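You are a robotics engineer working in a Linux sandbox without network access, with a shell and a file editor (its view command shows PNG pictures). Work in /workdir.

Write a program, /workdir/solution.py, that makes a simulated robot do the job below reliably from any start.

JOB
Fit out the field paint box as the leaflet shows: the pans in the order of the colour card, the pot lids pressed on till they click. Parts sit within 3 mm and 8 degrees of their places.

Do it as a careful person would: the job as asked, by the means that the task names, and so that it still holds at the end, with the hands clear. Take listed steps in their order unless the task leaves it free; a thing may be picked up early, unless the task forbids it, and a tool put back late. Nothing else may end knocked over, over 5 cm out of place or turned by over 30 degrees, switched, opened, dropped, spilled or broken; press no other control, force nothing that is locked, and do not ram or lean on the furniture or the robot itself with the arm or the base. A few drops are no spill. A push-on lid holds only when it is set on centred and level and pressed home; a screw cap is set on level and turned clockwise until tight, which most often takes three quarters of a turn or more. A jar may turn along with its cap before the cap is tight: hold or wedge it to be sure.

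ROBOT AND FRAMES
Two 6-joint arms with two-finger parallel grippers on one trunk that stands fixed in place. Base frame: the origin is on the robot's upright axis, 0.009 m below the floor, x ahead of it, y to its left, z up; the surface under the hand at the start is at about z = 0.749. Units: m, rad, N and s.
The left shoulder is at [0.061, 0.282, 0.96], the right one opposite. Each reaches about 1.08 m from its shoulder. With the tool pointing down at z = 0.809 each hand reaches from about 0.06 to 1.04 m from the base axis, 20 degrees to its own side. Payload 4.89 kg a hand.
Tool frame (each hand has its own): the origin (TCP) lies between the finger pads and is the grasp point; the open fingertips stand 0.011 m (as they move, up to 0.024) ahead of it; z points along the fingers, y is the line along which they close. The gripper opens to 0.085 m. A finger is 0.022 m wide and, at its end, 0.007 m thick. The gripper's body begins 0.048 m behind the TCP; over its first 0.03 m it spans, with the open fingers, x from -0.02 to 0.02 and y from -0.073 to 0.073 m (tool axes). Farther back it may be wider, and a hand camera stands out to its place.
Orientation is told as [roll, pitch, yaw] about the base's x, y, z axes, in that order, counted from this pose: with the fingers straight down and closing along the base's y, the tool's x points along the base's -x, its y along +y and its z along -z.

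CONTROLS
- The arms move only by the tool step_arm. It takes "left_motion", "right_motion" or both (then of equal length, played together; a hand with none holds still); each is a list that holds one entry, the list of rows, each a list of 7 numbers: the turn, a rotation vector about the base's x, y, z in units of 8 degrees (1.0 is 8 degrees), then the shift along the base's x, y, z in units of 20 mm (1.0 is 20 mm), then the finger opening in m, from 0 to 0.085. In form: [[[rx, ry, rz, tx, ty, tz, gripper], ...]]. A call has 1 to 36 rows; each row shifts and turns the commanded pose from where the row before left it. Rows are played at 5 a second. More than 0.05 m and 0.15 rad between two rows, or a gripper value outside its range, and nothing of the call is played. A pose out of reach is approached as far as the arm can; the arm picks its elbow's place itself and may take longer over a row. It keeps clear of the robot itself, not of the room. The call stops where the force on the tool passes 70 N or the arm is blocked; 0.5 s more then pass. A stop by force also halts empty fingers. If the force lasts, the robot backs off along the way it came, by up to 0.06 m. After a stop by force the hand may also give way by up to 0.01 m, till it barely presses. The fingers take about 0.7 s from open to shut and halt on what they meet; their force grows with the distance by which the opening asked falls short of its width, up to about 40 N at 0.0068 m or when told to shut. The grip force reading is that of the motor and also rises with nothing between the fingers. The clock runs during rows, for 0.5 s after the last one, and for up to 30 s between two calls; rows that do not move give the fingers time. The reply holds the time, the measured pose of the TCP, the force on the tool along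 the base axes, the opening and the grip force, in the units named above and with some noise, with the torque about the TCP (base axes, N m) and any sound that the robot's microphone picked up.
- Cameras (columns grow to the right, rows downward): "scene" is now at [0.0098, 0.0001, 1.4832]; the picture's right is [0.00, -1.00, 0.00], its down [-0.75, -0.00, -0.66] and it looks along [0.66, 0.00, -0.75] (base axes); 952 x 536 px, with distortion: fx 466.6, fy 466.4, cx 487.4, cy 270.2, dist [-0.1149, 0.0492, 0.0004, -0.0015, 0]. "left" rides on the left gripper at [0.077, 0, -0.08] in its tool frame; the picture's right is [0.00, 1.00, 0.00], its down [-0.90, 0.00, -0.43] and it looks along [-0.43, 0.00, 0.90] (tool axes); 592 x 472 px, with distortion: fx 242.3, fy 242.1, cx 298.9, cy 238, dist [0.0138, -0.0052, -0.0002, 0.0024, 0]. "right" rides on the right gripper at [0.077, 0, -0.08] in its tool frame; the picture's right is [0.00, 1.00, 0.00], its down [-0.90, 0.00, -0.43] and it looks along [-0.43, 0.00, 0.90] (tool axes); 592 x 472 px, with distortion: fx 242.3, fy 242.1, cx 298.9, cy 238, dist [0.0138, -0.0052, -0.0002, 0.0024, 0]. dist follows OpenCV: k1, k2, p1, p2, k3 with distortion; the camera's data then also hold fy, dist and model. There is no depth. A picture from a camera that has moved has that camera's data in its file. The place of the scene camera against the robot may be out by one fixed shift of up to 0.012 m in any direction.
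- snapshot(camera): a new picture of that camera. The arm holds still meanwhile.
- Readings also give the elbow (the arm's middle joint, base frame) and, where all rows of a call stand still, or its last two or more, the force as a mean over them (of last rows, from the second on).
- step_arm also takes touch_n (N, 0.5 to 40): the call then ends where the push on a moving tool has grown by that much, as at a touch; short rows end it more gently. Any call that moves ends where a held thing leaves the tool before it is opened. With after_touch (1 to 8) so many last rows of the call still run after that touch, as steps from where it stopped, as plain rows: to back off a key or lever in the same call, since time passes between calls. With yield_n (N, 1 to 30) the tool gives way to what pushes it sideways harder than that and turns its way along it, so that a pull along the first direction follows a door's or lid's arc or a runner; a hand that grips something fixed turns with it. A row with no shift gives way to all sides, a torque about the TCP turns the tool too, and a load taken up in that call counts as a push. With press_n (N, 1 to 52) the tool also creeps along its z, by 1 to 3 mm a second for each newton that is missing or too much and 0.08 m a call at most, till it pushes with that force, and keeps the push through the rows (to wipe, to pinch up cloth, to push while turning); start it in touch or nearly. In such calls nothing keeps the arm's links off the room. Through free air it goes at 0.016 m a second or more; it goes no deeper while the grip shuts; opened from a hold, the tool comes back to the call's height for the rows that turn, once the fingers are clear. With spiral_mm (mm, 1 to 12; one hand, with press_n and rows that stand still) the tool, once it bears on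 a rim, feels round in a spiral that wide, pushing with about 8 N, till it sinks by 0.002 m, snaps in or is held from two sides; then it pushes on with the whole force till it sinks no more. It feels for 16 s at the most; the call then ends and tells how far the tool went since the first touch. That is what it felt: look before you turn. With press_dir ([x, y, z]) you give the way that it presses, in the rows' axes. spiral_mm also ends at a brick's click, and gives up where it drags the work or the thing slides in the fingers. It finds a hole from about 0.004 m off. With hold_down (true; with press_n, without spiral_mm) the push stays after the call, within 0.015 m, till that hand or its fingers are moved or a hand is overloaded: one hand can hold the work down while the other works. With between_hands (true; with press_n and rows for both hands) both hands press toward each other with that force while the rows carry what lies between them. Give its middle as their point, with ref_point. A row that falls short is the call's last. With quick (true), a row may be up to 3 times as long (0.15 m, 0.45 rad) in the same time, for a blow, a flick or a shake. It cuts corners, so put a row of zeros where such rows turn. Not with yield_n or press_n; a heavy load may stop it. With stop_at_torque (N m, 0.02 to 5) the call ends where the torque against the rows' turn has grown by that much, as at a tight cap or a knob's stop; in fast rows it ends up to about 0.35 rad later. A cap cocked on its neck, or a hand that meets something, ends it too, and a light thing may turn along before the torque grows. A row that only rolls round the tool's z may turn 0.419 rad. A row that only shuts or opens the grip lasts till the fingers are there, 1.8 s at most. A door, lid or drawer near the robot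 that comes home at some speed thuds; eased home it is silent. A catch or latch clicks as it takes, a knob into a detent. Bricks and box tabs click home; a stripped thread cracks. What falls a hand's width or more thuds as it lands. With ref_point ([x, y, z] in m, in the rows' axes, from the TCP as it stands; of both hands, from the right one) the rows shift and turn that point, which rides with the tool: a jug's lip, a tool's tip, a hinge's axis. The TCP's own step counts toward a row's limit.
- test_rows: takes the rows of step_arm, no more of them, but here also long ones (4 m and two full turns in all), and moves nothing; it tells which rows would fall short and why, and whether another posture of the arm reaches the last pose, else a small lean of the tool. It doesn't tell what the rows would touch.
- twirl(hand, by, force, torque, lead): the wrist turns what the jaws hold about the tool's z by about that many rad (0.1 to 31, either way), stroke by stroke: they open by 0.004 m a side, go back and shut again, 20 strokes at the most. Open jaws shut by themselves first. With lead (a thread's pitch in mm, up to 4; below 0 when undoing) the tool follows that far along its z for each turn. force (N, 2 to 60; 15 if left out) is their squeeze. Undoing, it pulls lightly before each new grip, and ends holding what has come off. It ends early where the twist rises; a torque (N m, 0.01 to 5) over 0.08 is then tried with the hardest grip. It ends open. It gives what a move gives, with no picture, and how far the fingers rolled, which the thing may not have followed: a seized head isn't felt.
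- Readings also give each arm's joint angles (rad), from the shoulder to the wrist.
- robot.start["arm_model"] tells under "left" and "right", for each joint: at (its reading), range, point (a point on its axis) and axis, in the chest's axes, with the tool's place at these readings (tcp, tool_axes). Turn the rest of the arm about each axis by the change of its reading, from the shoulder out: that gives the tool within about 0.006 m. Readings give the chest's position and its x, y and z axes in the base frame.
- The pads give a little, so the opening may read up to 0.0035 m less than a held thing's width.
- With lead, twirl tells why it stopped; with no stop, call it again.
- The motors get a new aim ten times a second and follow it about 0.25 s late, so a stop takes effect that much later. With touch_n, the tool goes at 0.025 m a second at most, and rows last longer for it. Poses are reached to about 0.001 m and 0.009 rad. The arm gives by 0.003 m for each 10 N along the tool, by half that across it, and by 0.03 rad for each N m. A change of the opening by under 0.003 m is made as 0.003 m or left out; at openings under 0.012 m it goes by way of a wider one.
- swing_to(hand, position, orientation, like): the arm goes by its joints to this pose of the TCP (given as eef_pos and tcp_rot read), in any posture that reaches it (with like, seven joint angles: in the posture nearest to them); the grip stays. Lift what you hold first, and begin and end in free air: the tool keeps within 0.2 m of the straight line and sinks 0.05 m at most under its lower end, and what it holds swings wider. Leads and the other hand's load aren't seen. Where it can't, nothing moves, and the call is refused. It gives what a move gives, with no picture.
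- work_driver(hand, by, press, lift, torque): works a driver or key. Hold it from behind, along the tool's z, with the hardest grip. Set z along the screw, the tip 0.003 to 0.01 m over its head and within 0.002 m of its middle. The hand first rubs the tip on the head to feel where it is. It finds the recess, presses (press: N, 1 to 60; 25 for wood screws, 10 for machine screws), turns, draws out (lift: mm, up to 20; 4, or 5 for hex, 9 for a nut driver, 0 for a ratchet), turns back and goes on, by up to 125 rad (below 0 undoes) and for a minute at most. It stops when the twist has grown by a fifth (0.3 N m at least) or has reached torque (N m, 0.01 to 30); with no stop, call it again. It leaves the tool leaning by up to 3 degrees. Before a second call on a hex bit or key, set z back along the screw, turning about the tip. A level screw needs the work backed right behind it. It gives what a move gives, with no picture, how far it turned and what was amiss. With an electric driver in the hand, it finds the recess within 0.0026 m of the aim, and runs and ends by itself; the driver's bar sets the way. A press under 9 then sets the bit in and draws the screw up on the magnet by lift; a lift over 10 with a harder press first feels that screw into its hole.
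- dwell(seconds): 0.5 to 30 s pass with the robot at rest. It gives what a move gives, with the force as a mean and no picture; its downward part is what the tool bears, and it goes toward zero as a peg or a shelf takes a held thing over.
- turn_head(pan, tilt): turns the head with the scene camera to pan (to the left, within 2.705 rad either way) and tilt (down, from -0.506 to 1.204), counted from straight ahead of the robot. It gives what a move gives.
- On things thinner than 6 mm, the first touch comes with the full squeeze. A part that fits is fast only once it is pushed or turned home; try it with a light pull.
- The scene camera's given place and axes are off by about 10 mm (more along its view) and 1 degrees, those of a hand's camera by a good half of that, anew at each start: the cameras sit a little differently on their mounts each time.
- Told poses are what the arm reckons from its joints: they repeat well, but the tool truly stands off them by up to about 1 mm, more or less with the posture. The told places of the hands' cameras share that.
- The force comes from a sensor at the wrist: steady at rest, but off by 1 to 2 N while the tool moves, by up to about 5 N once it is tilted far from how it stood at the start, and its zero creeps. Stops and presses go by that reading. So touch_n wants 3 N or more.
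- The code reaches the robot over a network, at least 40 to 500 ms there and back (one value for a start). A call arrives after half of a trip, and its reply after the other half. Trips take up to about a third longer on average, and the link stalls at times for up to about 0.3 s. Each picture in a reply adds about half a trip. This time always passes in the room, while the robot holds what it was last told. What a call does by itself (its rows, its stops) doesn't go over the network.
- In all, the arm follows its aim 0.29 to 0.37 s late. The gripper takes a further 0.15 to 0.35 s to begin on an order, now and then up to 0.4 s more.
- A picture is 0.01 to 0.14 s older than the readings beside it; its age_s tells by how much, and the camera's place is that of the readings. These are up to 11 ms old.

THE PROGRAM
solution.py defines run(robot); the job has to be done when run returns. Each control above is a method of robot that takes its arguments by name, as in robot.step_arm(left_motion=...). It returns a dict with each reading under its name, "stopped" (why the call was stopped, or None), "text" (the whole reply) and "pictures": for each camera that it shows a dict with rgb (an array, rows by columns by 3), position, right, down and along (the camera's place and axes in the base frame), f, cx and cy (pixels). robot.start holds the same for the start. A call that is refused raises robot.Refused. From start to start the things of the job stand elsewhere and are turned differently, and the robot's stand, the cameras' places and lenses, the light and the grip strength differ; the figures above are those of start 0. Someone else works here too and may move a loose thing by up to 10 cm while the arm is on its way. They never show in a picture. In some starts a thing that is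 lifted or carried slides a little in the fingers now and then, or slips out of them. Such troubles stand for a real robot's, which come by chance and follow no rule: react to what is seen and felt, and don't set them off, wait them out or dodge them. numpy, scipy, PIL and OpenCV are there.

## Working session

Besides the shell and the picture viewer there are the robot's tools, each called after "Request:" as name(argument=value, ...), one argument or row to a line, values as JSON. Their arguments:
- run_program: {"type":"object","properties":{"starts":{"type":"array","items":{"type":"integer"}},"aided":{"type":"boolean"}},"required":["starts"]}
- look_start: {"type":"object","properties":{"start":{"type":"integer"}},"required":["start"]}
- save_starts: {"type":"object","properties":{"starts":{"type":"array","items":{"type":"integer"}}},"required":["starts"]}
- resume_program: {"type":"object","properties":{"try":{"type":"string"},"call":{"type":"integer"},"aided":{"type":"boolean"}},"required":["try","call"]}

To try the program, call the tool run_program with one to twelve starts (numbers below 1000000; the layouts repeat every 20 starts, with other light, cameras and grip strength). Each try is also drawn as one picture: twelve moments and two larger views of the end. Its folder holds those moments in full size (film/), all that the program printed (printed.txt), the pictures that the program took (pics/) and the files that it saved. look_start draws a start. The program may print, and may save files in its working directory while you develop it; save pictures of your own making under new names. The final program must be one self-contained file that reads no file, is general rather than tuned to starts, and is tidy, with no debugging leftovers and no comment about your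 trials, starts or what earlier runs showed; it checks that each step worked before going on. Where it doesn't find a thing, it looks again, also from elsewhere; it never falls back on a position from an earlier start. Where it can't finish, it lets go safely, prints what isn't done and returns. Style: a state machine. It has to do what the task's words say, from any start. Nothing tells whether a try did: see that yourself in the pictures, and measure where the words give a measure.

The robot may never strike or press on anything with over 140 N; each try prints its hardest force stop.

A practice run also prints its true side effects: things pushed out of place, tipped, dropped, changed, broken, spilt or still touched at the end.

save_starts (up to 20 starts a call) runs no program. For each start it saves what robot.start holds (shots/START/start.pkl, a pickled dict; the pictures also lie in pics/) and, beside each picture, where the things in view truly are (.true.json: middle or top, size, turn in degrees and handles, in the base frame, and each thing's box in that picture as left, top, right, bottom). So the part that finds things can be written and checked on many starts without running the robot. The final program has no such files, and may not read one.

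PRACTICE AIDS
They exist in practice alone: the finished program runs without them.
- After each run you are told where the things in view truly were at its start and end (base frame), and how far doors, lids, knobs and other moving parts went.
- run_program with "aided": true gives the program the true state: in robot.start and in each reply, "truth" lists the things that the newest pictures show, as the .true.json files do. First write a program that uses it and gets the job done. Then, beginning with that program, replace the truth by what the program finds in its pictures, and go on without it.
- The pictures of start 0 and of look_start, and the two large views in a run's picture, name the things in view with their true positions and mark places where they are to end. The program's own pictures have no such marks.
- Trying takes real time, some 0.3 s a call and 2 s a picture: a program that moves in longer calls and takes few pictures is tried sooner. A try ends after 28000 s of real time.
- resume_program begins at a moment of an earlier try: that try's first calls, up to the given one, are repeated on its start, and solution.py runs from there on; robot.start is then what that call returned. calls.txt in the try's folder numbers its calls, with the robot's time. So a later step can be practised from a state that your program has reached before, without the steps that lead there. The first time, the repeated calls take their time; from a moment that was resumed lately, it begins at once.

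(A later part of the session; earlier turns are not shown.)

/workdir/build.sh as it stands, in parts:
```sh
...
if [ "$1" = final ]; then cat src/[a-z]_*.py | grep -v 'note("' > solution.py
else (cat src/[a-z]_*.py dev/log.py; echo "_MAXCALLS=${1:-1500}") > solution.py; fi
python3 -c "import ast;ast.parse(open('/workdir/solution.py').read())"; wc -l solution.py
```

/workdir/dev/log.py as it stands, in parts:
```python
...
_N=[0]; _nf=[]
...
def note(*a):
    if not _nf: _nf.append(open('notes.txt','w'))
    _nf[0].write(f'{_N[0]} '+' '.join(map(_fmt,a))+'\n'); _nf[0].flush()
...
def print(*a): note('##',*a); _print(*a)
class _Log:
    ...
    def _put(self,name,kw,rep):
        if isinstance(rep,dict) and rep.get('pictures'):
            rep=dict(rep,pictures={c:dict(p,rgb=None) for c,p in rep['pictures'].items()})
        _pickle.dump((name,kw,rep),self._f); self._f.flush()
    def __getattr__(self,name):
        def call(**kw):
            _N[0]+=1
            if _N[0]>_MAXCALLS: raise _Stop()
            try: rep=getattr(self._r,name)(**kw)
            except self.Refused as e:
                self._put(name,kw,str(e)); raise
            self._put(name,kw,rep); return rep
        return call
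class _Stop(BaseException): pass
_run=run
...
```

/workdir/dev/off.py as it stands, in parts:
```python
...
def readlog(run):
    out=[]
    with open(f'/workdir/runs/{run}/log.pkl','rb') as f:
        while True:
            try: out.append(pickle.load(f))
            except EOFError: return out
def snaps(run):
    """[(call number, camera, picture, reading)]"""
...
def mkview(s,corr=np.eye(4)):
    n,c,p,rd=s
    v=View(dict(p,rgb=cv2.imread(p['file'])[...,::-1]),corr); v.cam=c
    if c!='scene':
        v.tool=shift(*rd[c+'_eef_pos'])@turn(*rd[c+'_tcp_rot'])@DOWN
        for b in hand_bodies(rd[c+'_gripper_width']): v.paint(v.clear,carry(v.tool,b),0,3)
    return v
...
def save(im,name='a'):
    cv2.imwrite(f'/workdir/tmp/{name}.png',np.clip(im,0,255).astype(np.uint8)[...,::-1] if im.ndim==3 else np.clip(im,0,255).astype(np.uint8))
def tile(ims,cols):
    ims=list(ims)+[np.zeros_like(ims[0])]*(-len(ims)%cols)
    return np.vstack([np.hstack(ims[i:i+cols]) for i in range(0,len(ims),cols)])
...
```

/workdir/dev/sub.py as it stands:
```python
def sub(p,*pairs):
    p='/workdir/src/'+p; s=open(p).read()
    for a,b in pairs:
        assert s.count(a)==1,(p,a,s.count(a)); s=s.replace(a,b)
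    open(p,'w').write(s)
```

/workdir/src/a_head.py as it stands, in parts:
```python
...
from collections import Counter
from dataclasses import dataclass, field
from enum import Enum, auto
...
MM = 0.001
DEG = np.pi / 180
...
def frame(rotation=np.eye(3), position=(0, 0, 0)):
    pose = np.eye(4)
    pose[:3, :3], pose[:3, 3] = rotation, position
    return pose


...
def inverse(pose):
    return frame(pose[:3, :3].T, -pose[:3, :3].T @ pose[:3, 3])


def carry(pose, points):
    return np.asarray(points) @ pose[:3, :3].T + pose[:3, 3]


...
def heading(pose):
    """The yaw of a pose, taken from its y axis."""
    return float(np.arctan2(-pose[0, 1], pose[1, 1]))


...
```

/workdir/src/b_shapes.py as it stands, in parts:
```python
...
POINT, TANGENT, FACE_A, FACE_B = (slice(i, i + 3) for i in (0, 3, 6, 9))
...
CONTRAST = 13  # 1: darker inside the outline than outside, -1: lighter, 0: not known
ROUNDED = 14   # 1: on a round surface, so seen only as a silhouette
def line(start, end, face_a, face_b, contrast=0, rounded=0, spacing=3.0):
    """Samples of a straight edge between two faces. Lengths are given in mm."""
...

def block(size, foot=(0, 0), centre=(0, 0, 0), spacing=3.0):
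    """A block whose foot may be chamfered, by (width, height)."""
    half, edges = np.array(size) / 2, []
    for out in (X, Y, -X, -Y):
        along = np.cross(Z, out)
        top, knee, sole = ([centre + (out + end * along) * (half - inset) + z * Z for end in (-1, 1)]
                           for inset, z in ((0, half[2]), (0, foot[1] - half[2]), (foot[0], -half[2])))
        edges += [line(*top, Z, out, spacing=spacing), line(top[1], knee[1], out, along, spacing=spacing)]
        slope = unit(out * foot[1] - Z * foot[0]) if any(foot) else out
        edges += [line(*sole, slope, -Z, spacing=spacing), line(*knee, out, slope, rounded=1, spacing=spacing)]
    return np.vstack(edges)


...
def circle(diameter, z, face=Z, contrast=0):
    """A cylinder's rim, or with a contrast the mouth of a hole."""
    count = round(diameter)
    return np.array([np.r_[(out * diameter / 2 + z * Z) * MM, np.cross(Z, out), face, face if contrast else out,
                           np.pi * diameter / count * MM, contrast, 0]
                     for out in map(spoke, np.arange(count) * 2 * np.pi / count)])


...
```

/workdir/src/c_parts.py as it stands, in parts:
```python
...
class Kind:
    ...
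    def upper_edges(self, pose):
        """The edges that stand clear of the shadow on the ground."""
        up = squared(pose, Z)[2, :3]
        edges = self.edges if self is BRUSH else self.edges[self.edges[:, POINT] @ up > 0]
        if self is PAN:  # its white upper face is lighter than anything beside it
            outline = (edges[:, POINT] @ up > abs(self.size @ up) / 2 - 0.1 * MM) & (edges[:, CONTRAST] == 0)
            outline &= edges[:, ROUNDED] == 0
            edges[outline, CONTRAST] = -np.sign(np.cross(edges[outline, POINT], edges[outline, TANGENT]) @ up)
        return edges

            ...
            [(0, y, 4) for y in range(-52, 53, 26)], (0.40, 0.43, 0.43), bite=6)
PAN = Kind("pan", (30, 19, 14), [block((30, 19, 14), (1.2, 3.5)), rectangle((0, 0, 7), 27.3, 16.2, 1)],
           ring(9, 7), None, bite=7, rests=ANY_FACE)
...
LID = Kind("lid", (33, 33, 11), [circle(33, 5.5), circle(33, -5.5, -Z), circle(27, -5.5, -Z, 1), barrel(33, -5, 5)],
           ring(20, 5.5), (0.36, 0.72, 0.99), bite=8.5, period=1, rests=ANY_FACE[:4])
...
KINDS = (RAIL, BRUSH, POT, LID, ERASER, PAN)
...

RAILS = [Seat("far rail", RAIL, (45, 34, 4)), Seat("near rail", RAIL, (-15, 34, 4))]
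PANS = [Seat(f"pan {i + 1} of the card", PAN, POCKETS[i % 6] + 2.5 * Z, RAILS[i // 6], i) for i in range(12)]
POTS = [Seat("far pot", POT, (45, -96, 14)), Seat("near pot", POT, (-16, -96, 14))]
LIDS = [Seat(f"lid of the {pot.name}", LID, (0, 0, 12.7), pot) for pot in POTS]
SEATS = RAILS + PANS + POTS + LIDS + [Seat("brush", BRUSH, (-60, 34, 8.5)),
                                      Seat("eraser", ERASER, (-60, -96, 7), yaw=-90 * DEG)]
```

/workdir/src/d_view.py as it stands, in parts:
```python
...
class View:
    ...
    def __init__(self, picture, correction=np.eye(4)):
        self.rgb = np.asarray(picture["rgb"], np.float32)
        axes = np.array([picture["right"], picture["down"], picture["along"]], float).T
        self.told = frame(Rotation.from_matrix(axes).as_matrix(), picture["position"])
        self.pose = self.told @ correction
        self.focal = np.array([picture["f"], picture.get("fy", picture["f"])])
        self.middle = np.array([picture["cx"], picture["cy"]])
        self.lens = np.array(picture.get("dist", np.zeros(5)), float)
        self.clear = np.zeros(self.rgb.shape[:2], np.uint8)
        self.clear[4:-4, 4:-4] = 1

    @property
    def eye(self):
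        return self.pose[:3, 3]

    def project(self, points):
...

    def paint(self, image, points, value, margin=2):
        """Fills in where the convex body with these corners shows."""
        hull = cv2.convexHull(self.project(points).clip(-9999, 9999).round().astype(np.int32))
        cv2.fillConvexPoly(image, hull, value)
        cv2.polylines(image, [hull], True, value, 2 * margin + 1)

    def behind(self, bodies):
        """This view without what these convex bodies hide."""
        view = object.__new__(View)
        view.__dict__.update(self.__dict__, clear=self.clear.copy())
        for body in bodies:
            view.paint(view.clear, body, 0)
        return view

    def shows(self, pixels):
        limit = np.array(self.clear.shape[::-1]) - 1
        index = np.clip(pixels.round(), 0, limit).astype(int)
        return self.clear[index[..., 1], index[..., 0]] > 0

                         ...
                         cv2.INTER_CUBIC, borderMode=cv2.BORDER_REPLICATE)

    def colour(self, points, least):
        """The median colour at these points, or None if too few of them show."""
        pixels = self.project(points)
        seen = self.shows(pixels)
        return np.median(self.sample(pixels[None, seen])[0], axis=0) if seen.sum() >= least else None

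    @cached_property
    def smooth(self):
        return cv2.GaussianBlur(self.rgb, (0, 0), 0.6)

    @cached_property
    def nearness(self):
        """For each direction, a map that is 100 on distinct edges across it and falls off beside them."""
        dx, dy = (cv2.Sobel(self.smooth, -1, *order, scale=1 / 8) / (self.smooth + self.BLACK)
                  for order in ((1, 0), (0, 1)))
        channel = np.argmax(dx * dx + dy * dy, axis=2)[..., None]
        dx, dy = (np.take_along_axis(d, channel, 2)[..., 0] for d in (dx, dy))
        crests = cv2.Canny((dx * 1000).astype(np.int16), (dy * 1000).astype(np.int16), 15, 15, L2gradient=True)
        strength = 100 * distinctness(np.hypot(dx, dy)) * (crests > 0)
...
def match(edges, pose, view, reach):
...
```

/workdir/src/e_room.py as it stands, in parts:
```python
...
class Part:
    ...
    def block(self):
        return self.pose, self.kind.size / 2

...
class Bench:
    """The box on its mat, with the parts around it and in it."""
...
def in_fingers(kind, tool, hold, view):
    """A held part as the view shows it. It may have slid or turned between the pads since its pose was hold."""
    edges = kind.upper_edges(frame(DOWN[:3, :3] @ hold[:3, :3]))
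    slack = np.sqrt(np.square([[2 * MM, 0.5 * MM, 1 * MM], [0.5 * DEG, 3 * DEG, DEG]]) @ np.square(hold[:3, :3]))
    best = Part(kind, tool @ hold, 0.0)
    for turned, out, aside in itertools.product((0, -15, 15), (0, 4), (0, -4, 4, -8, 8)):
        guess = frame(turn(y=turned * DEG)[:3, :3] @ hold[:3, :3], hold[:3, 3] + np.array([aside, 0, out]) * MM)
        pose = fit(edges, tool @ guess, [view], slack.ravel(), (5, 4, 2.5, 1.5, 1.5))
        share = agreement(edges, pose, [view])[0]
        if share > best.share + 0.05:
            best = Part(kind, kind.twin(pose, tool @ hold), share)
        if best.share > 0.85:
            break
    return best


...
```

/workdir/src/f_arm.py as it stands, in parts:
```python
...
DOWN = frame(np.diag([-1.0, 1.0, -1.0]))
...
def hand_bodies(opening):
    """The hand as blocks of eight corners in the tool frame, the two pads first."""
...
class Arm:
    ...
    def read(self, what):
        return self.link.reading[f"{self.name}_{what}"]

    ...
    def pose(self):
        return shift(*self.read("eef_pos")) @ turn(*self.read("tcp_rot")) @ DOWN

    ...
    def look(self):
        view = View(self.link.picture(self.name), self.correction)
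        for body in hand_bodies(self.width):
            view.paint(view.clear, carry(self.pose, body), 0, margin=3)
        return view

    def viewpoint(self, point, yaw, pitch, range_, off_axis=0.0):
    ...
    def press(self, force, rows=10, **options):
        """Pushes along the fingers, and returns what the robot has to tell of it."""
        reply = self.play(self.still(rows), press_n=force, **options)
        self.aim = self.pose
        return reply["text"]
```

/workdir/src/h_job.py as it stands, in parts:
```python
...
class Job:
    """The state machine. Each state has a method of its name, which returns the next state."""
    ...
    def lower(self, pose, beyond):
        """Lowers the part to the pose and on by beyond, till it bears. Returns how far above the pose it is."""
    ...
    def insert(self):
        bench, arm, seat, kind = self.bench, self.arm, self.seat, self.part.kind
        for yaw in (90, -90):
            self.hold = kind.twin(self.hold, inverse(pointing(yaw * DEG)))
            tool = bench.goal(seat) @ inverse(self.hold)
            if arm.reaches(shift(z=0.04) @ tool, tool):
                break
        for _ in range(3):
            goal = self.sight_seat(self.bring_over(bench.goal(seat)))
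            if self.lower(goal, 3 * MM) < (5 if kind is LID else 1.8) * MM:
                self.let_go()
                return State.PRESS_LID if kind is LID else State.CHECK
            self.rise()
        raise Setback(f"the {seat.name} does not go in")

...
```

```bash
cd /workdir && wc -l src/* && cut -c1-260 runs/011_start8/notes.txt; ls runs/011_start8/pics | grep png | tail -25 | tr '\n' ' '
```

```text
   85 src/a_head.py
   72 src/b_shapes.py
  115 src/c_parts.py
  176 src/d_view.py
   55 src/e_find.py
  226 src/e_room.py
  151 src/f_arm.py
   98 src/g_plan.py
  407 src/h_job.py
 1385 total
36 calibrated 0.14 [531.73 9.32 757.15] -2.23
36 found rail 0.94 [206.94 268.06 -2.22] 0.00
36 found lid 1.00 [144.92 390.06 -1.46] 0.00
36 found pan 1.00 [-75.07 247.97 1.28] 0.00
36 found pan 0.99 [-145.48 -22.49 -8.02] 0.00
36 found pan 0.98 [-85.18 319.95 1.42] 0.00
36 found pan 0.98 [-141.58 58.36 -8.10] 0.00
36 found pan 0.98 [-137.91 148.39 -8.29] 0.00
36 found eraser 0.96 [74.93 421.87 -7.44] 0.00
36 found pan 0.95 [2.87 351.83 1.43] 0.00
36 found pot 0.94 [82.05 194.86 8.02] 0.00
70 calibrated 0.18 [531.86 10.13 757.89] -2.19
70 found rail 0.96 [166.31 -370.46 -2.59] 0.00
70 found pan 1.00 [-79.51 -322.52 0.89] 0.00
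70 found lid 1.00 [-90.33 -259.36 -1.70] 0.00
70 found pan 1.00 [-146.90 -219.63 -8.22] 0.00
70 found pan 0.99 [-83.47 -387.69 0.91] 0.00
70 found pan 0.99 [11.29 -300.49 0.60] 0.00
70 found pan 0.98 [-129.74 -126.35 -8.25] 0.00
70 found pan 0.97 [34.22 -236.47 0.65] 0.00
70 found brush 0.94 [10.10 -355.44 -1.09] 0.00
70 found pot 0.92 [151.25 -230.34 7.82] 0.00
72 plan far rail left 0.22 yaw 75.50 lean 0.00  0
74 pre 0.96 [-0.32 -0.14 -0.01] 0.32
76 gripped -0.30 17.30 [-0.10 -1.40 0.70] [-0.33 -0.69 -0.18]
80 in hand 0.91 [0.00 0.17 -0.80 0.05 -0.10 -0.24]
80 seat 0.99 [-0.23 -0.57 -0.28] -0.09
82 lowered [0.15 0.04 0.20] [0.50 -0.50 0.30] stopped in row 13 (left hand): the force on the tool changed by as much as was asked; the commanded pose now lies on the row's line, as far along as the tool got
85 seat 0.99 [-0.21 -0.60 -0.33] -0.08
85 check 0.94 [0.42 -0.03 -0.19 -0.05 0.01 -0.01]
87 plan near rail right 0.03 yaw -46.03 lean 0.00  0
89 pre 0.93 [0.27 -0.01 -0.07] 0.06
91 gripped 0.20 17.40 [-0.60 0.30 -0.50] [-0.28 0.32 0.11]
95 in hand 0.93 [-0.58 -0.31 -0.41 0.03 -0.31 -0.11]
95 seat 1.00 [0.20 0.14 0.29] -0.04
97 lowered [-0.27 0.32 3.06] [-0.80 0.00 -0.60] stopped in row 9 (right hand): the force on the tool changed by as much as was asked; the commanded pose now lies on the row's line, as far along as the tool got
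100 in hand 0.93 [-0.14 0.61 0.18 0.04 0.02 0.04]
100 seat 1.00 [-0.06 0.17 0.28] -0.03
102 lowered [-0.55 0.14 2.89] [-0.20 -0.10 0.10] stopped in row 8 (right hand): the force on the tool changed by as much as was asked; the commanded pose now lies on the row's line, as far along as the tool got
105 in hand 0.93 [0.12 -0.36 -0.14 0.04 -0.15 -0.02]
105 seat 1.00 [0.01 0.23 0.35] -0.04
107 lowered [-0.71 -0.26 -0.34] [-1.20 -0.10 -0.40] stopped in row 10 (right hand): the force on the tool changed by as much as was asked; the commanded pose now lies on the row's line, as far along as the tool got
110 seat 1.00 [0.20 0.30 0.28] -0.08
110 check 0.93 [-0.82 -0.53 -0.41 -0.05 -0.12 0.02]
111 plan pan 1 of the card right 0.19 yaw -73.06 lean 0.00  0
113 pre 0.99 [-0.05 0.20 -0.03] 0.06
115 gripped 0.00 16.30 [-0.60 -0.30 -0.30] [-0.04 -0.07 0.66]
119 in hand 0.92 [-0.60 -0.00 -0.19 0.00 -0.74 -0.04]
119 seat 0.95 [-0.18 0.27 -0.21] -0.03
121 lowered [0.38 0.21 -0.26] [-0.30 0.00 4.60] None
124 seat 0.98 [-0.15 0.30 -0.21] -0.03
124 check 0.80 [0.42 0.25 0.03 1.27 -0.20 0.04]
126 plan pan 2 of the card left 0.01 yaw 32.93 lean 0.00  0
128 pre 0.02 [1.12 -1.62 -0.00] 7.10
128 ## PICK: the pan is not where it was
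141 found pan 1.00 [-2.97 269.03 0.32] 0.00
142 plan pan 2 of the card left 0.01 yaw 32.23 lean 0.00  0
144 pre 0.99 [0.24 0.05 0.03] 0.17
146 gripped 0.00 17.50 [0.10 -0.50 0.60] [0.20 -0.03 -0.25]
150 in hand 0.69 [-2.01 0.00 -0.34 -0.01 -10.67 0.01]
150 seat 0.96 [-0.14 -0.49 -0.39] -0.01
152 lowered [-0.33 0.15 2.74] [1.00 -0.90 0.60] stopped in row 10 (left hand): the force on the tool changed by as much as was asked; the commanded pose now lies on the row's line, as far along as the tool got
155 in hand 0.66 [-5.81 0.00 -0.99 -0.05 -2.13 0.12]
155 seat 0.93 [-0.63 -0.52 -0.38] 0.11
157 lowered [0.16 0.25 3.24] [1.10 -1.70 0.20] stopped in row 9 (left hand): the force on the tool changed by as much as was asked; the commanded pose now lies on the row's line, as far along as the tool got
160 in hand 0.61 [-5.75 -0.00 -0.78 0.03 -0.03 -0.06]
160 seat 0.90 [-0.67 -0.66 -0.36] 0.20
162 lowered [-0.20 -0.39 4.28] [0.90 -1.00 0.90] stopped in row 8 (left hand): the force on the tool changed by as much as was asked; the commanded pose now lies on the row's line, as far along as the tool got
163 ## INSERT: the pan 2 of the card does not go in
201 ## cut
201 ## real 218 cpu 45
122_right.png 128_right.png 132_right.png 139_right.png 145_right.png 149_left.png 154_left.png 157_left.png 160_left.png 163_left.png 167_left.png 174_left.png 179_left.png 185_left.png 194_left.png 197_left.png 200_left.png 203_left.png 207_left.png 210_left.png 213_left.png 216_left.png 219_left.png 222_left.png 226_left.png 
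```

```bash
cd /workdir && cat > dev/v.py <<'EOF'
"""v.py run call call ... : show the snapshots taken at (or just before) these calls; z = zoom on fingers"""
from off import *
run=sys.argv[1]; S=snaps(run); ims=[]; zoom='z' in sys.argv
for a in sys.argv[2:]:
    if a=='z': continue
    s=[s for s in S if s[0]<=int(a)][-1]; im=cv2.imread(s[2]['file'])[::-1,::-1,::-1]
    if zoom: im=cv2.resize(im[110:268,195:393],(592,472),interpolation=cv2.INTER_CUBIC)
    im=cv2.resize(np.ascontiguousarray(im),(592,472)); cv2.putText(im,f'{s[0]} {s[1]}',(5,20),0,.7,(255,255,0),2); ims.append(im)
save(tile(ims,min(3,len(ims))))
EOF
cd dev; python3 v.py 011_start8 z 119 144 150 155 160 124
```

```text
(no output)
```

View /workdir/tmp/a.png

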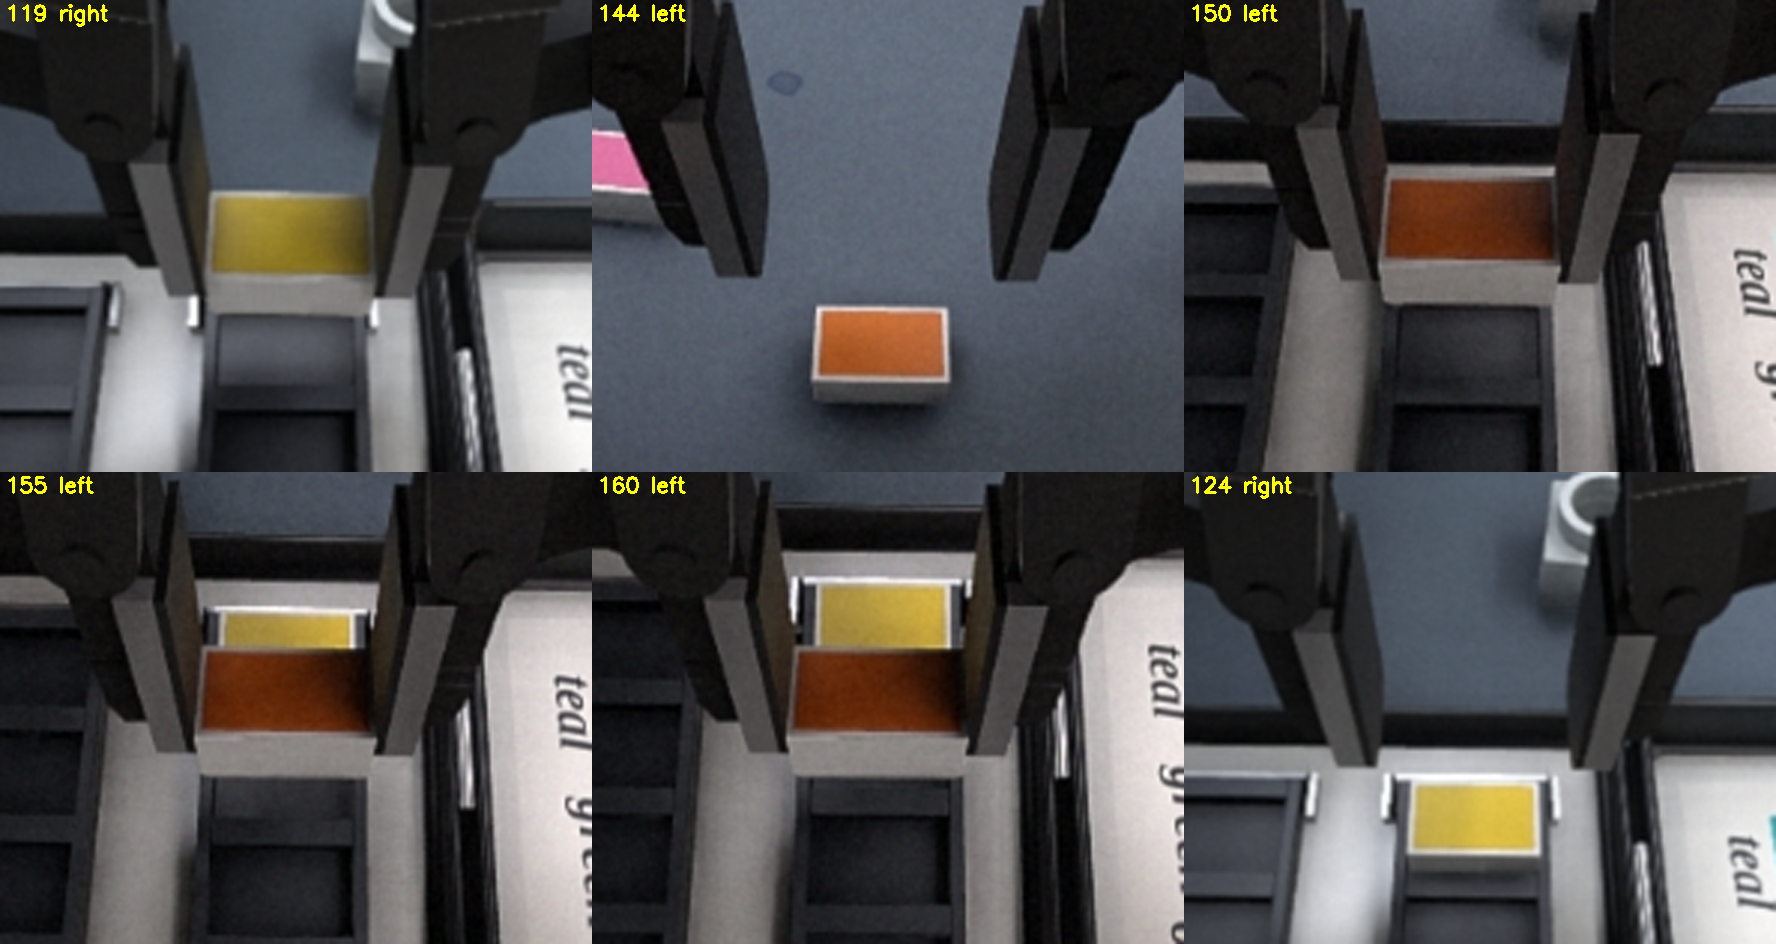

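```bash
cd /workdir && python3 - <<'EOF'
import sys; sys.path.insert(0,'dev')
from sub import sub
sub('e_room.py',('''    edges = kind.upper_edges(frame(DOWN[:3, :3] @ hold[:3, :3]))
''','''    edges, view = kind.edges, view.unmasked()
'''),('best.share + 0.05','best.share + 0.08'),('best.share > 0.85','best.share > 0.8'))
sub('d_view.py',('''        self.clear = np.zeros(self.rgb.shape[:2], np.uint8)
        self.clear[4:-4, 4:-4] = 1
''','''        self.whole = np.pad(np.ones(np.subtract(self.rgb.shape[:2], 8), np.uint8), 4)
        self.clear = self.whole  # 1 where nothing is in the way
'''),('''    def paint(self, image, points, value, margin=2):
        """Fills in where the convex body with these corners shows."""
        hull = cv2.convexHull(self.project(points).clip(-9999, 9999).round().astype(np.int32))
        cv2.fillConvexPoly(image, hull, value)
        cv2.polylines(image, [hull], True, value, 2 * margin + 1)

    def behind(self, bodies):
        """This view without what these convex bodies hide."""
        view = object.__new__(View)
        view.__dict__.update(self.__dict__, clear=self.clear.copy())
        for body in bodies:
            view.paint(view.clear, body, 0)
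        return view
''','''    def masked(self, clear):
        view = copy(self)
        view.clear = clear
        return view

    def unmasked(self):
        return self.masked(self.whole)

    def behind(self, bodies, margin=2):
        """This view without what the convex bodies with these corners hide."""
        clear = self.clear.copy()
        for body in bodies:
            hull = cv2.convexHull(self.project(body).clip(-9999, 9999).round().astype(np.int32))
            cv2.fillConvexPoly(clear, hull, 0)
            cv2.polylines(clear, [hull], True, 0, 2 * margin + 1)
        return self.masked(clear)
'''),('''    @cached_property
    def smooth(self):
        return cv2.GaussianBlur(self.rgb, (0, 0), 0.6)

''',''),('''        axes = np.array([picture''','''        self.smooth = cv2.GaussianBlur(self.rgb, (0, 0), 0.6)
        axes = np.array([picture'''))
sub('a_head.py',('from dataclasses','from copy import copy\nfrom dataclasses'))
sub('f_arm.py',('''        for body in hand_bodies(self.width):
            view.paint(view.clear, carry(self.pose, body), 0, margin=3)
        return view
''','''        return view.behind(carry(self.pose, hand_bodies(self.width)), margin=3)
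'''))
sub('b_shapes.py',('def block(size, foot=(0, 0), centre=(0, 0, 0), spacing=3.0):','def block(size, foot=(0, 0), centre=(0, 0, 0), contrast=0, spacing=3.0):'),('line(*top, Z, out, spacing','line(*top, Z, out, contrast, spacing'))
sub('c_parts.py',('block((30, 19, 14), (1.2, 3.5))','block((30, 19, 14), (1.2, 3.5), contrast=-1)'),
('''        if self is PAN:  # its white upper face is lighter than anything beside it
            outline = (edges[:, POINT] @ up > abs(self.size @ up) / 2 - 0.1 * MM) & (edges[:, CONTRAST] == 0)
            outline &= edges[:, ROUNDED] == 0
''','''        if self is PAN:  # its white upper face is lighter than anything beside it
            outline = (edges[:, POINT] @ up > abs(self.size @ up) / 2 - 0.1 * MM) & (edges[:, ROUNDED] == 0)
'''),('(45, 34, 4)','(45.3, 33.8, 4)'),('(-15, 34, 4)','(-15.7, 33.8, 4)'),('(45, -96, 14)','(45.3, -96, 14)'),('(-16, -96, 14)','(-15.7, -96, 14)'))
sub('h_job.py',('''            if self.lower(goal, 3 * MM) < (5 if kind is LID else 1.8) * MM:
''','''            leeway = (5 if kind is LID else 1.5) * MM
            if leeway < self.lower(goal, 3 * MM) < 6 * MM:
                note("nudge", arm.press(10, rows=6, yield_n=2)[:0], (arm.pose @ self.hold - goal)[:3, 3] * 1000, arm.read("contact_force"))
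            if (arm.pose @ self.hold - goal)[2, 3] < leeway:
'''))
s=open('dev/log.py').read()
s=s.replace("            self._put(name,kw,rep); return rep","""            if name=='snapshot' and _J: _dump(_J[0])
            self._put(name,kw,rep); return rep""").replace("class _Stop(","""_J=[]; _ji=Job.__init__; _sf=[]
def _init(self,robot): _ji(self,robot); _J.append(self)
Job.__init__=_init
def _dump(j):
    import sys
    if not _sf: _sf.append(open('states.pkl','wb'))
    f=sys._getframe(); st=[]
    while f: st.append(f.f_code.co_name); f=f.f_back
    b=j.bench
    if b is None: return
    _pickle.dump(dict(n=_N[0],stack=st[4:9],corr={a.name:a.correction for a in j.arms},box=b.box,mat=b.mat,loose=[(p.kind.name,p.pose,p.share,p.tints) for p in b.loose],
        seated={s.name:p for s,p in b.seated.items()},seat=j.seat and j.seat.name,part=b.loose.index(j.part) if j.part in b.loose else None,hold=j.hold,landing=j.landing,card=j.card),_sf[0]); _sf[0].flush()
class _Stop(""")
open('dev/log.py','w').write(s)
EOF
cat >> dev/off.py <<'EOF'
def states(run):
    out={}
    with open(f'/workdir/runs/{run}/states.pkl','rb') as f:
        while True:
            try: s=pickle.load(f); out[s['n']]=s
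            except EOFError: break
    for s in snaps(run):
        if s[0] in out: out[s[0]]['snap']=s
    return out
def revive(s):
    from types import SimpleNamespace
    K={k.name:k for k in KINDS}; SE={x.name:x for x in SEATS}
    B=Bench(s['box']); B.mat=s['mat']; B.loose=[Part(K[k],p,sh,t) for k,p,sh,t in s['loose']]; B.seated={SE[k]:p for k,p in s['seated'].items()}
    v=mkview(s['snap'],s['corr'].get(s['snap'][1],np.eye(4)))
    return SimpleNamespace(bench=B,view=v,seat=SE.get(s['seat']),part=None if s['part'] is None else B.loose[s['part']],hold=s['hold'],landing=s['landing'],card=s['card'])
def overlay(v,edges,pose,w=45,k=4,text=''):
    u=v.project(pose[:3,3]).round()
    im=cv2.resize(cv2.getRectSubPix(((v.rgb/255)**.75*255).astype(np.uint8),(2*w+1,2*w+1),tuple(u)),None,fx=k,fy=k,interpolation=cv2.INTER_CUBIC)
    m=match(edges,pose,v,1.5)
    for p,d in zip(m.pixels,m.distinct*np.clip(1.8-abs(m.offsets),0,1)): cv2.circle(im,tuple(((p-u+w+.5)*k).astype(int).tolist()),2,(255-255*d,255*d,0),-1)
    im=np.ascontiguousarray(cv2.resize(im,(364,364),interpolation=cv2.INTER_AREA)[::-1,::-1]); cv2.putText(im,text,(3,15),0,.5,(255,255,0),1)
    return im
EOF
sed -i "s/        for b in hand_bodies(rd\[c+'_gripper_width'\]): v.paint(v.clear,carry(v.tool,b),0,3)/        v=v.behind(carry(v.tool,hand_bodies(rd[c+'_gripper_width'])),3)/" dev/off.py; ./build.sh 480
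```

```text
1436 solution.py
```

Request:
run_program(
  starts=[8,2,11],
)

```text
start 8: the program ran to its end; ended at 690 s after 480 calls; force stops 0; side effects: none; picture: runs/012_start8/film.png
truly, at the start (base frame, m): pan rail middle [0.749, 0.268, 0.755], turned 75.0 degrees; pan rail middle [0.683, -0.368, 0.755], turned 134.0 degrees; yellow watercolour pan middle [0.376, -0.205, 0.749], turned 107.0 degrees; orange watercolour pan middle [0.459, 0.332, 0.758], turned 33.0 degrees; red watercolour pan middle [0.433, -0.375, 0.758], turned -164.0 degrees; pink watercolour pan middle [0.548, 0.36, 0.758], turned -153.0 degrees; purple watercolour pan middle [0.466, 0.259, 0.758], turned -110.0 degrees; blue watercolour pan middle [0.556, -0.229, 0.758], turned 46.0 degrees; teal watercolour pan middle [0.4, 0.163, 0.749], turned -37.0 degrees; green watercolour pan middle [0.531, -0.292, 0.758], turned -95.0 degrees; beige watercolour pan middle [0.392, 0.073, 0.749], turned -172.0 degrees; brown watercolour pan middle [0.397, -0.112, 0.749], turned 120.0 degrees; grey watercolour pan middle [0.439, -0.31, 0.758], turned 4.0 degrees; black watercolour pan middle [0.385, -0.008, 0.749], turned 93.0 degrees; water pot middle [0.621, 0.2, 0.765], turned -99.0 degrees; water pot middle [0.674, -0.227, 0.765], turned -157.0 degrees
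truly, at the end (base frame, m): pan rail middle [0.578, 0.041, 0.761], turned 88.0 degrees; pan rail middle [0.517, 0.044, 0.761], turned -92.0 degrees; yellow watercolour pan middle [0.376, -0.205, 0.749], turned 107.0 degrees; orange watercolour pan middle [0.459, 0.332, 0.758], turned 33.0 degrees; red watercolour pan middle [0.433, -0.375, 0.758], turned -164.0 degrees; pink watercolour pan middle [0.626, 0.271, 0.758], turned -45.0 degrees; purple watercolour pan middle [0.568, 0.33, 0.758], turned 0.0 degrees; blue watercolour pan middle [0.556, -0.229, 0.758], turned 46.0 degrees; teal watercolour pan middle [0.4, 0.163, 0.749], turned -37.0 degrees; green watercolour pan middle [0.531, -0.292, 0.758], turned -95.0 degrees; beige watercolour pan middle [0.392, 0.073, 0.749], turned -172.0 degrees; brown watercolour pan middle [0.397, -0.112, 0.749], turned 120.0 degrees; grey watercolour pan middle [0.439, -0.31, 0.758], turned 4.0 degrees; black watercolour pan middle [0.385, -0.008, 0.749], turned 93.0 degrees; water pot middle [0.621, 0.2, 0.765], turned -99.0 degrees; water pot middle [0.674, -0.227, 0.765], turned -157.0 degrees
SURVEY: the right arm stopped in row 5 (right hand): the arm was blocked (forearm on something outside); the commanded pose is now the measured one
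SURVEY: the right arm stopped in row 4 (right hand): the arm was blocked (forearm on something outside); the commanded pose is now the measured one
SET_ASIDE: the pan did not stay as it was put down
SET_ASIDE: the pan did not stay as it was put down
cut
real 661 cpu 262

start 2: the program ran to its end; ended at 742 s after 480 calls; force stops 0; side effects: paints beige is still touched; picture: runs/012_start2/film.png
truly, at the start (base frame, m): pan rail middle [0.829, 0.197, 0.759], turned 165.0 degrees; pan rail middle [0.73, -0.468, 0.759], turned -5.0 degrees; yellow watercolour pan middle [0.44, -0.307, 0.753], turned 65.0 degrees; orange watercolour pan middle [0.677, 0.203, 0.762], turned 171.0 degrees; red watercolour pan middle [0.447, -0.164, 0.753], turned -153.0 degrees; pink watercolour pan middle [0.465, 0.038, 0.753], turned 139.0 degrees; purple watercolour pan middle [0.665, 0.068, 0.762], turned -9.0 degrees; blue watercolour pan middle [0.445, -0.097, 0.753], turned -169.0 degrees; teal watercolour pan middle [0.676, 0.264, 0.762], turned -166.0 degrees; green watercolour pan middle [0.621, -0.48, 0.762], turned -23.0 degrees; beige watercolour pan middle [0.524, 0.149, 0.762], turned -111.0 degrees; brown watercolour pan middle [0.414, -0.399, 0.753], turned -176.0 degrees; grey watercolour pan middle [0.523, -0.357, 0.762], turned -83.0 degrees; black watercolour pan middle [0.588, 0.276, 0.762], turned -165.0 degrees; water pot middle [0.789, 0.275, 0.769], turned -140.0 degrees; water pot middle [0.683, -0.331, 0.769], turned -72.0 degrees
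truly, at the end (base frame, m): pan rail middle [0.641, -0.073, 0.765], turned -96.0 degrees; pan rail middle [0.581, -0.066, 0.765], turned 84.0 degrees; yellow watercolour pan middle [0.44, -0.307, 0.753], turned 65.0 degrees; orange watercolour pan middle [0.59, 0.125, 0.762], turned -135.0 degrees; red watercolour pan middle [0.447, -0.164, 0.753], turned -153.0 degrees; pink watercolour pan middle [0.465, 0.038, 0.753], turned 139.0 degrees; purple watercolour pan middle [0.665, 0.068, 0.762], turned -9.0 degrees; blue watercolour pan middle [0.445, -0.097, 0.753], turned -169.0 degrees; teal watercolour pan middle [0.676, 0.264, 0.762], turned -166.0 degrees; green watercolour pan middle [0.621, -0.48, 0.762], turned -23.0 degrees; beige watercolour pan middle [0.585, 0.25, 0.771], turned 1.0 degrees; brown watercolour pan middle [0.414, -0.399, 0.753], turned -176.0 degrees; grey watercolour pan middle [0.523, -0.357, 0.762], turned -83.0 degrees; black watercolour pan middle [0.588, 0.276, 0.762], turned -165.0 degrees; water pot middle [0.789, 0.275, 0.769], turned -140.0 degrees; water pot middle [0.683, -0.331, 0.769], turned -72.0 degrees
SURVEY: the right arm stopped in row 5 (right hand): the arm was blocked (forearm on something outside); the commanded pose is now the measured one
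SURVEY: the right arm stopped in row 4 (right hand): the arm was blocked (forearm on something outside); the commanded pose is now the measured one
SET_ASIDE: the pan did not stay as it was put down
cut
real 749 cpu 331

start 11: the program ran to its end; ended at 673 s after 480 calls; force stops 0; side effects: none; picture: runs/012_start11/film.png
truly, at the start (base frame, m): pan rail middle [0.679, 0.334, 0.762], turned -84.0 degrees; pan rail middle [0.769, -0.204, 0.762], turned 121.0 degrees; yellow watercolour pan middle [0.604, -0.338, 0.765], turned 15.0 degrees; orange watercolour pan middle [0.395, 0.431, 0.758], turned 6.0 degrees; red watercolour pan middle [0.416, -0.158, 0.756], turned 117.0 degrees; pink watercolour pan middle [0.397, 0.18, 0.756], turned -98.0 degrees; purple watercolour pan middle [0.469, 0.487, 0.758], turned -77.0 degrees; blue watercolour pan middle [0.415, -0.21, 0.756], turned -77.0 degrees; teal watercolour pan middle [0.478, 0.378, 0.765], turned 80.0 degrees; green watercolour pan middle [0.576, -0.235, 0.765], turned -89.0 degrees; beige watercolour pan middle [0.429, 0.37, 0.765], turned 167.0 degrees; brown watercolour pan middle [0.407, -0.099, 0.756], turned 110.0 degrees; grey watercolour pan middle [0.51, -0.24, 0.765], turned -78.0 degrees; black watercolour pan middle [0.569, 0.425, 0.765], turned 117.0 degrees; water pot middle [0.617, 0.274, 0.772], turned -20.0 degrees; water pot middle [0.667, -0.169, 0.772], turned 132.0 degrees
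truly, at the end (base frame, m): pan rail middle [0.586, 0.101, 0.768], turned 94.0 degrees; pan rail middle [0.525, 0.097, 0.768], turned -86.0 degrees; yellow watercolour pan middle [0.604, -0.338, 0.765], turned 15.0 degrees; orange watercolour pan middle [0.544, 0.268, 0.765], turned -135.0 degrees; red watercolour pan middle [0.416, -0.158, 0.756], turned 117.0 degrees; pink watercolour pan middle [0.397, 0.18, 0.756], turned -98.0 degrees; purple watercolour pan middle [0.624, 0.254, 0.765], turned -135.0 degrees; blue watercolour pan middle [0.415, -0.21, 0.756], turned -77.0 degrees; teal watercolour pan middle [0.478, 0.378, 0.765], turned 80.0 degrees; green watercolour pan middle [0.576, -0.235, 0.765], turned -89.0 degrees; beige watercolour pan middle [0.429, 0.37, 0.765], turned 167.0 degrees; brown watercolour pan middle [0.407, -0.099, 0.756], turned 110.0 degrees; grey watercolour pan middle [0.51, -0.24, 0.765], turned -78.0 degrees; black watercolour pan middle [0.569, 0.425, 0.765], turned 117.0 degrees; water pot middle [0.7, 0.329, 0.772], turned -21.0 degrees; water pot middle [0.667, -0.169, 0.772], turned 132.0 degrees
SURVEY: the right arm stopped in row 5 (right hand): the arm was blocked (forearm on something outside); the commanded pose is now the measured one
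SURVEY: the right arm stopped in row 4 (right hand): the arm was blocked (forearm on something outside); the commanded pose is now the measured one
SET_ASIDE: the pan did not stay as it was put down
SET_ASIDE: the pan did not stay as it was put down
cut
real 660 cpu 278
```

```bash
cd /workdir/dev && cat > t8.py <<'EOF'
from off import *
for run in ('012_start8','012_start2','012_start11'):
    L=readlog(run); st=list(states(run).values())[-1]; I=inverse(st['mat'])
    for n,(name,kw,r) in enumerate(L):
        if isinstance(r,dict) and 'blocked' in (r.get('stopped') or ''):
            print(run,n,'elbow',r['right_elbow'],carry(I,r['right_elbow'])*1000,'tcp',carry(I,r['right_eef_pos'])*1000,r['right_tcp_rot'],r['right_joint angles'],heading(st['mat'])/DEG)
    E=np.array([np.r_[n,carry(I,r['right_elbow'])*1000,carry(I,r['right_eef_pos'])*1000] for n,(name,kw,r) in enumerate(L[:110]) if isinstance(r,dict) and 'right_elbow' in r])
    print(E[np.argsort(E[:,2])[:4]].round())
print(L[0][2]['arm_model']['right'])
print([r['text'] for name,kw,r in L if name=='test_rows'][:2])
EOF
python3 t8.py
```

```text
012_start8 242 elbow [0.307, -0.4829, 1.3] [-285.91 -501.24  548.3 ] tcp [ 148.13 -460.01  120.3 ] [0.005, 0.173, -0.646] [-0.279, 0.644, 0.0, 1.388, 1.871, 1.503, 0.361] -2.1924842655715677
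012_start8 384 elbow [0.278, -0.476, 1.32] [-315.16 -495.46  568.3 ] tcp [ 125.   -436.17  119.9 ] [0.002, 0.176, -1.258] [-0.279, 0.559, 0.0, 1.552, 2.012, 1.422, 0.972] -2.1924842655715677
[[  90. -290. -464.  555.   86. -371.   25.]
 [  91. -289. -463.  555.   86. -370.   25.]
 [  92. -314. -462.  571.   86. -371.   65.]
 [  88. -316. -461.  572.   87. -371.   70.]]
012_start2 247 elbow [0.321, -0.5369, 1.2741] [-301.21 -462.82  518.51] tcp [ 149.29 -470.51  134.21] [0.005, 0.174, -0.719] [-0.443, 0.738, 0.0, 1.168, 1.74, 1.518, 0.272] -6.341636565153216
012_start2 390 elbow [0.2921, -0.5291, 1.299] [-330.8  -458.26  543.41] tcp [ 127.76 -459.62  133.41] [0.002, 0.173, -1.333] [-0.468, 0.648, 0.0, 1.346, 1.881, 1.438, 0.859] -6.341636565153216
[[  64. -285. -414.  514.  158. -363.  133.]
 [  91. -306. -412.  532.   97. -349.   25.]
 [  92. -306. -412.  532.   97. -349.   25.]
 [  93. -326. -408.  548.   98. -349.   65.]]
012_start11 241 elbow [0.3519, -0.4562, 1.266] [-308.97 -505.05  508.12] tcp [ 145.54 -457.35  132.42] [0.003, 0.172, -0.534] [-0.145, 0.766, 0.0, 1.122, 1.728, 1.501, 0.384] 4.1290116937373345
012_start11 383 elbow [0.3209, -0.4551, 1.293] [-339.81 -501.72  535.12] tcp [ 122.1  -443.13  132.02] [0.003, 0.18, -1.143] [-0.161, 0.668, 0.0, 1.311, 1.881, 1.419, 0.974] 4.1290116937373345
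[[  63. -286. -462.  491.  156. -369.  132.]
 [  66. -395. -458.  575.   15. -368.  132.]
 [  69. -508. -450.  618. -124. -368.  132.]
 [  75. -636. -435.  625. -151. -376.  256.]]
{'at': [0.32271, 0.18937, 0.0, 1.63084, 1.82143, 1.57045, 0.32376], 'range': [[-2.96706, 2.96706], [-1.65806, 1.95477], [0.0, 0.0], [0.03491, 2.86234], [-1.15192, 4.76475], [-2.96706, 2.96706], [-3.05433, 3.05433]], 'point': [[0.06, -0.42, 0.0], [0.0162, -0.2891, 0.0], [0.0162, -0.2891, 0.0], [0.1336, -0.388, 0.4174], [0.4939, -0.2675, 0.3207], [0.4536, -0.1471, 0.3207], [0.5486, -0.1153, 0.2208]], 'axis': [[0.0, 0.0, 1.0], [-0.3172, 0.9484, 0.0], [0.0, 0.0, 0.0], [-0.3172, 0.9484, 0.0], [0.3172, -0.9484, 0.0], [-0.9484, -0.3172, -0.0013], [0.0011, 0.0008, -1.0]], 'slides': [False, False, False, False, False, False, False], 'tcp': [0.5487, -0.1152, 0.0788], 'tool_axes': [[-1.0, 0.0009, -0.0011], [0.0009, 1.0, 0.0008], [0.0011, 0.0008, -1.0]]}
['every row is in reach', 'every row is in reach']
```

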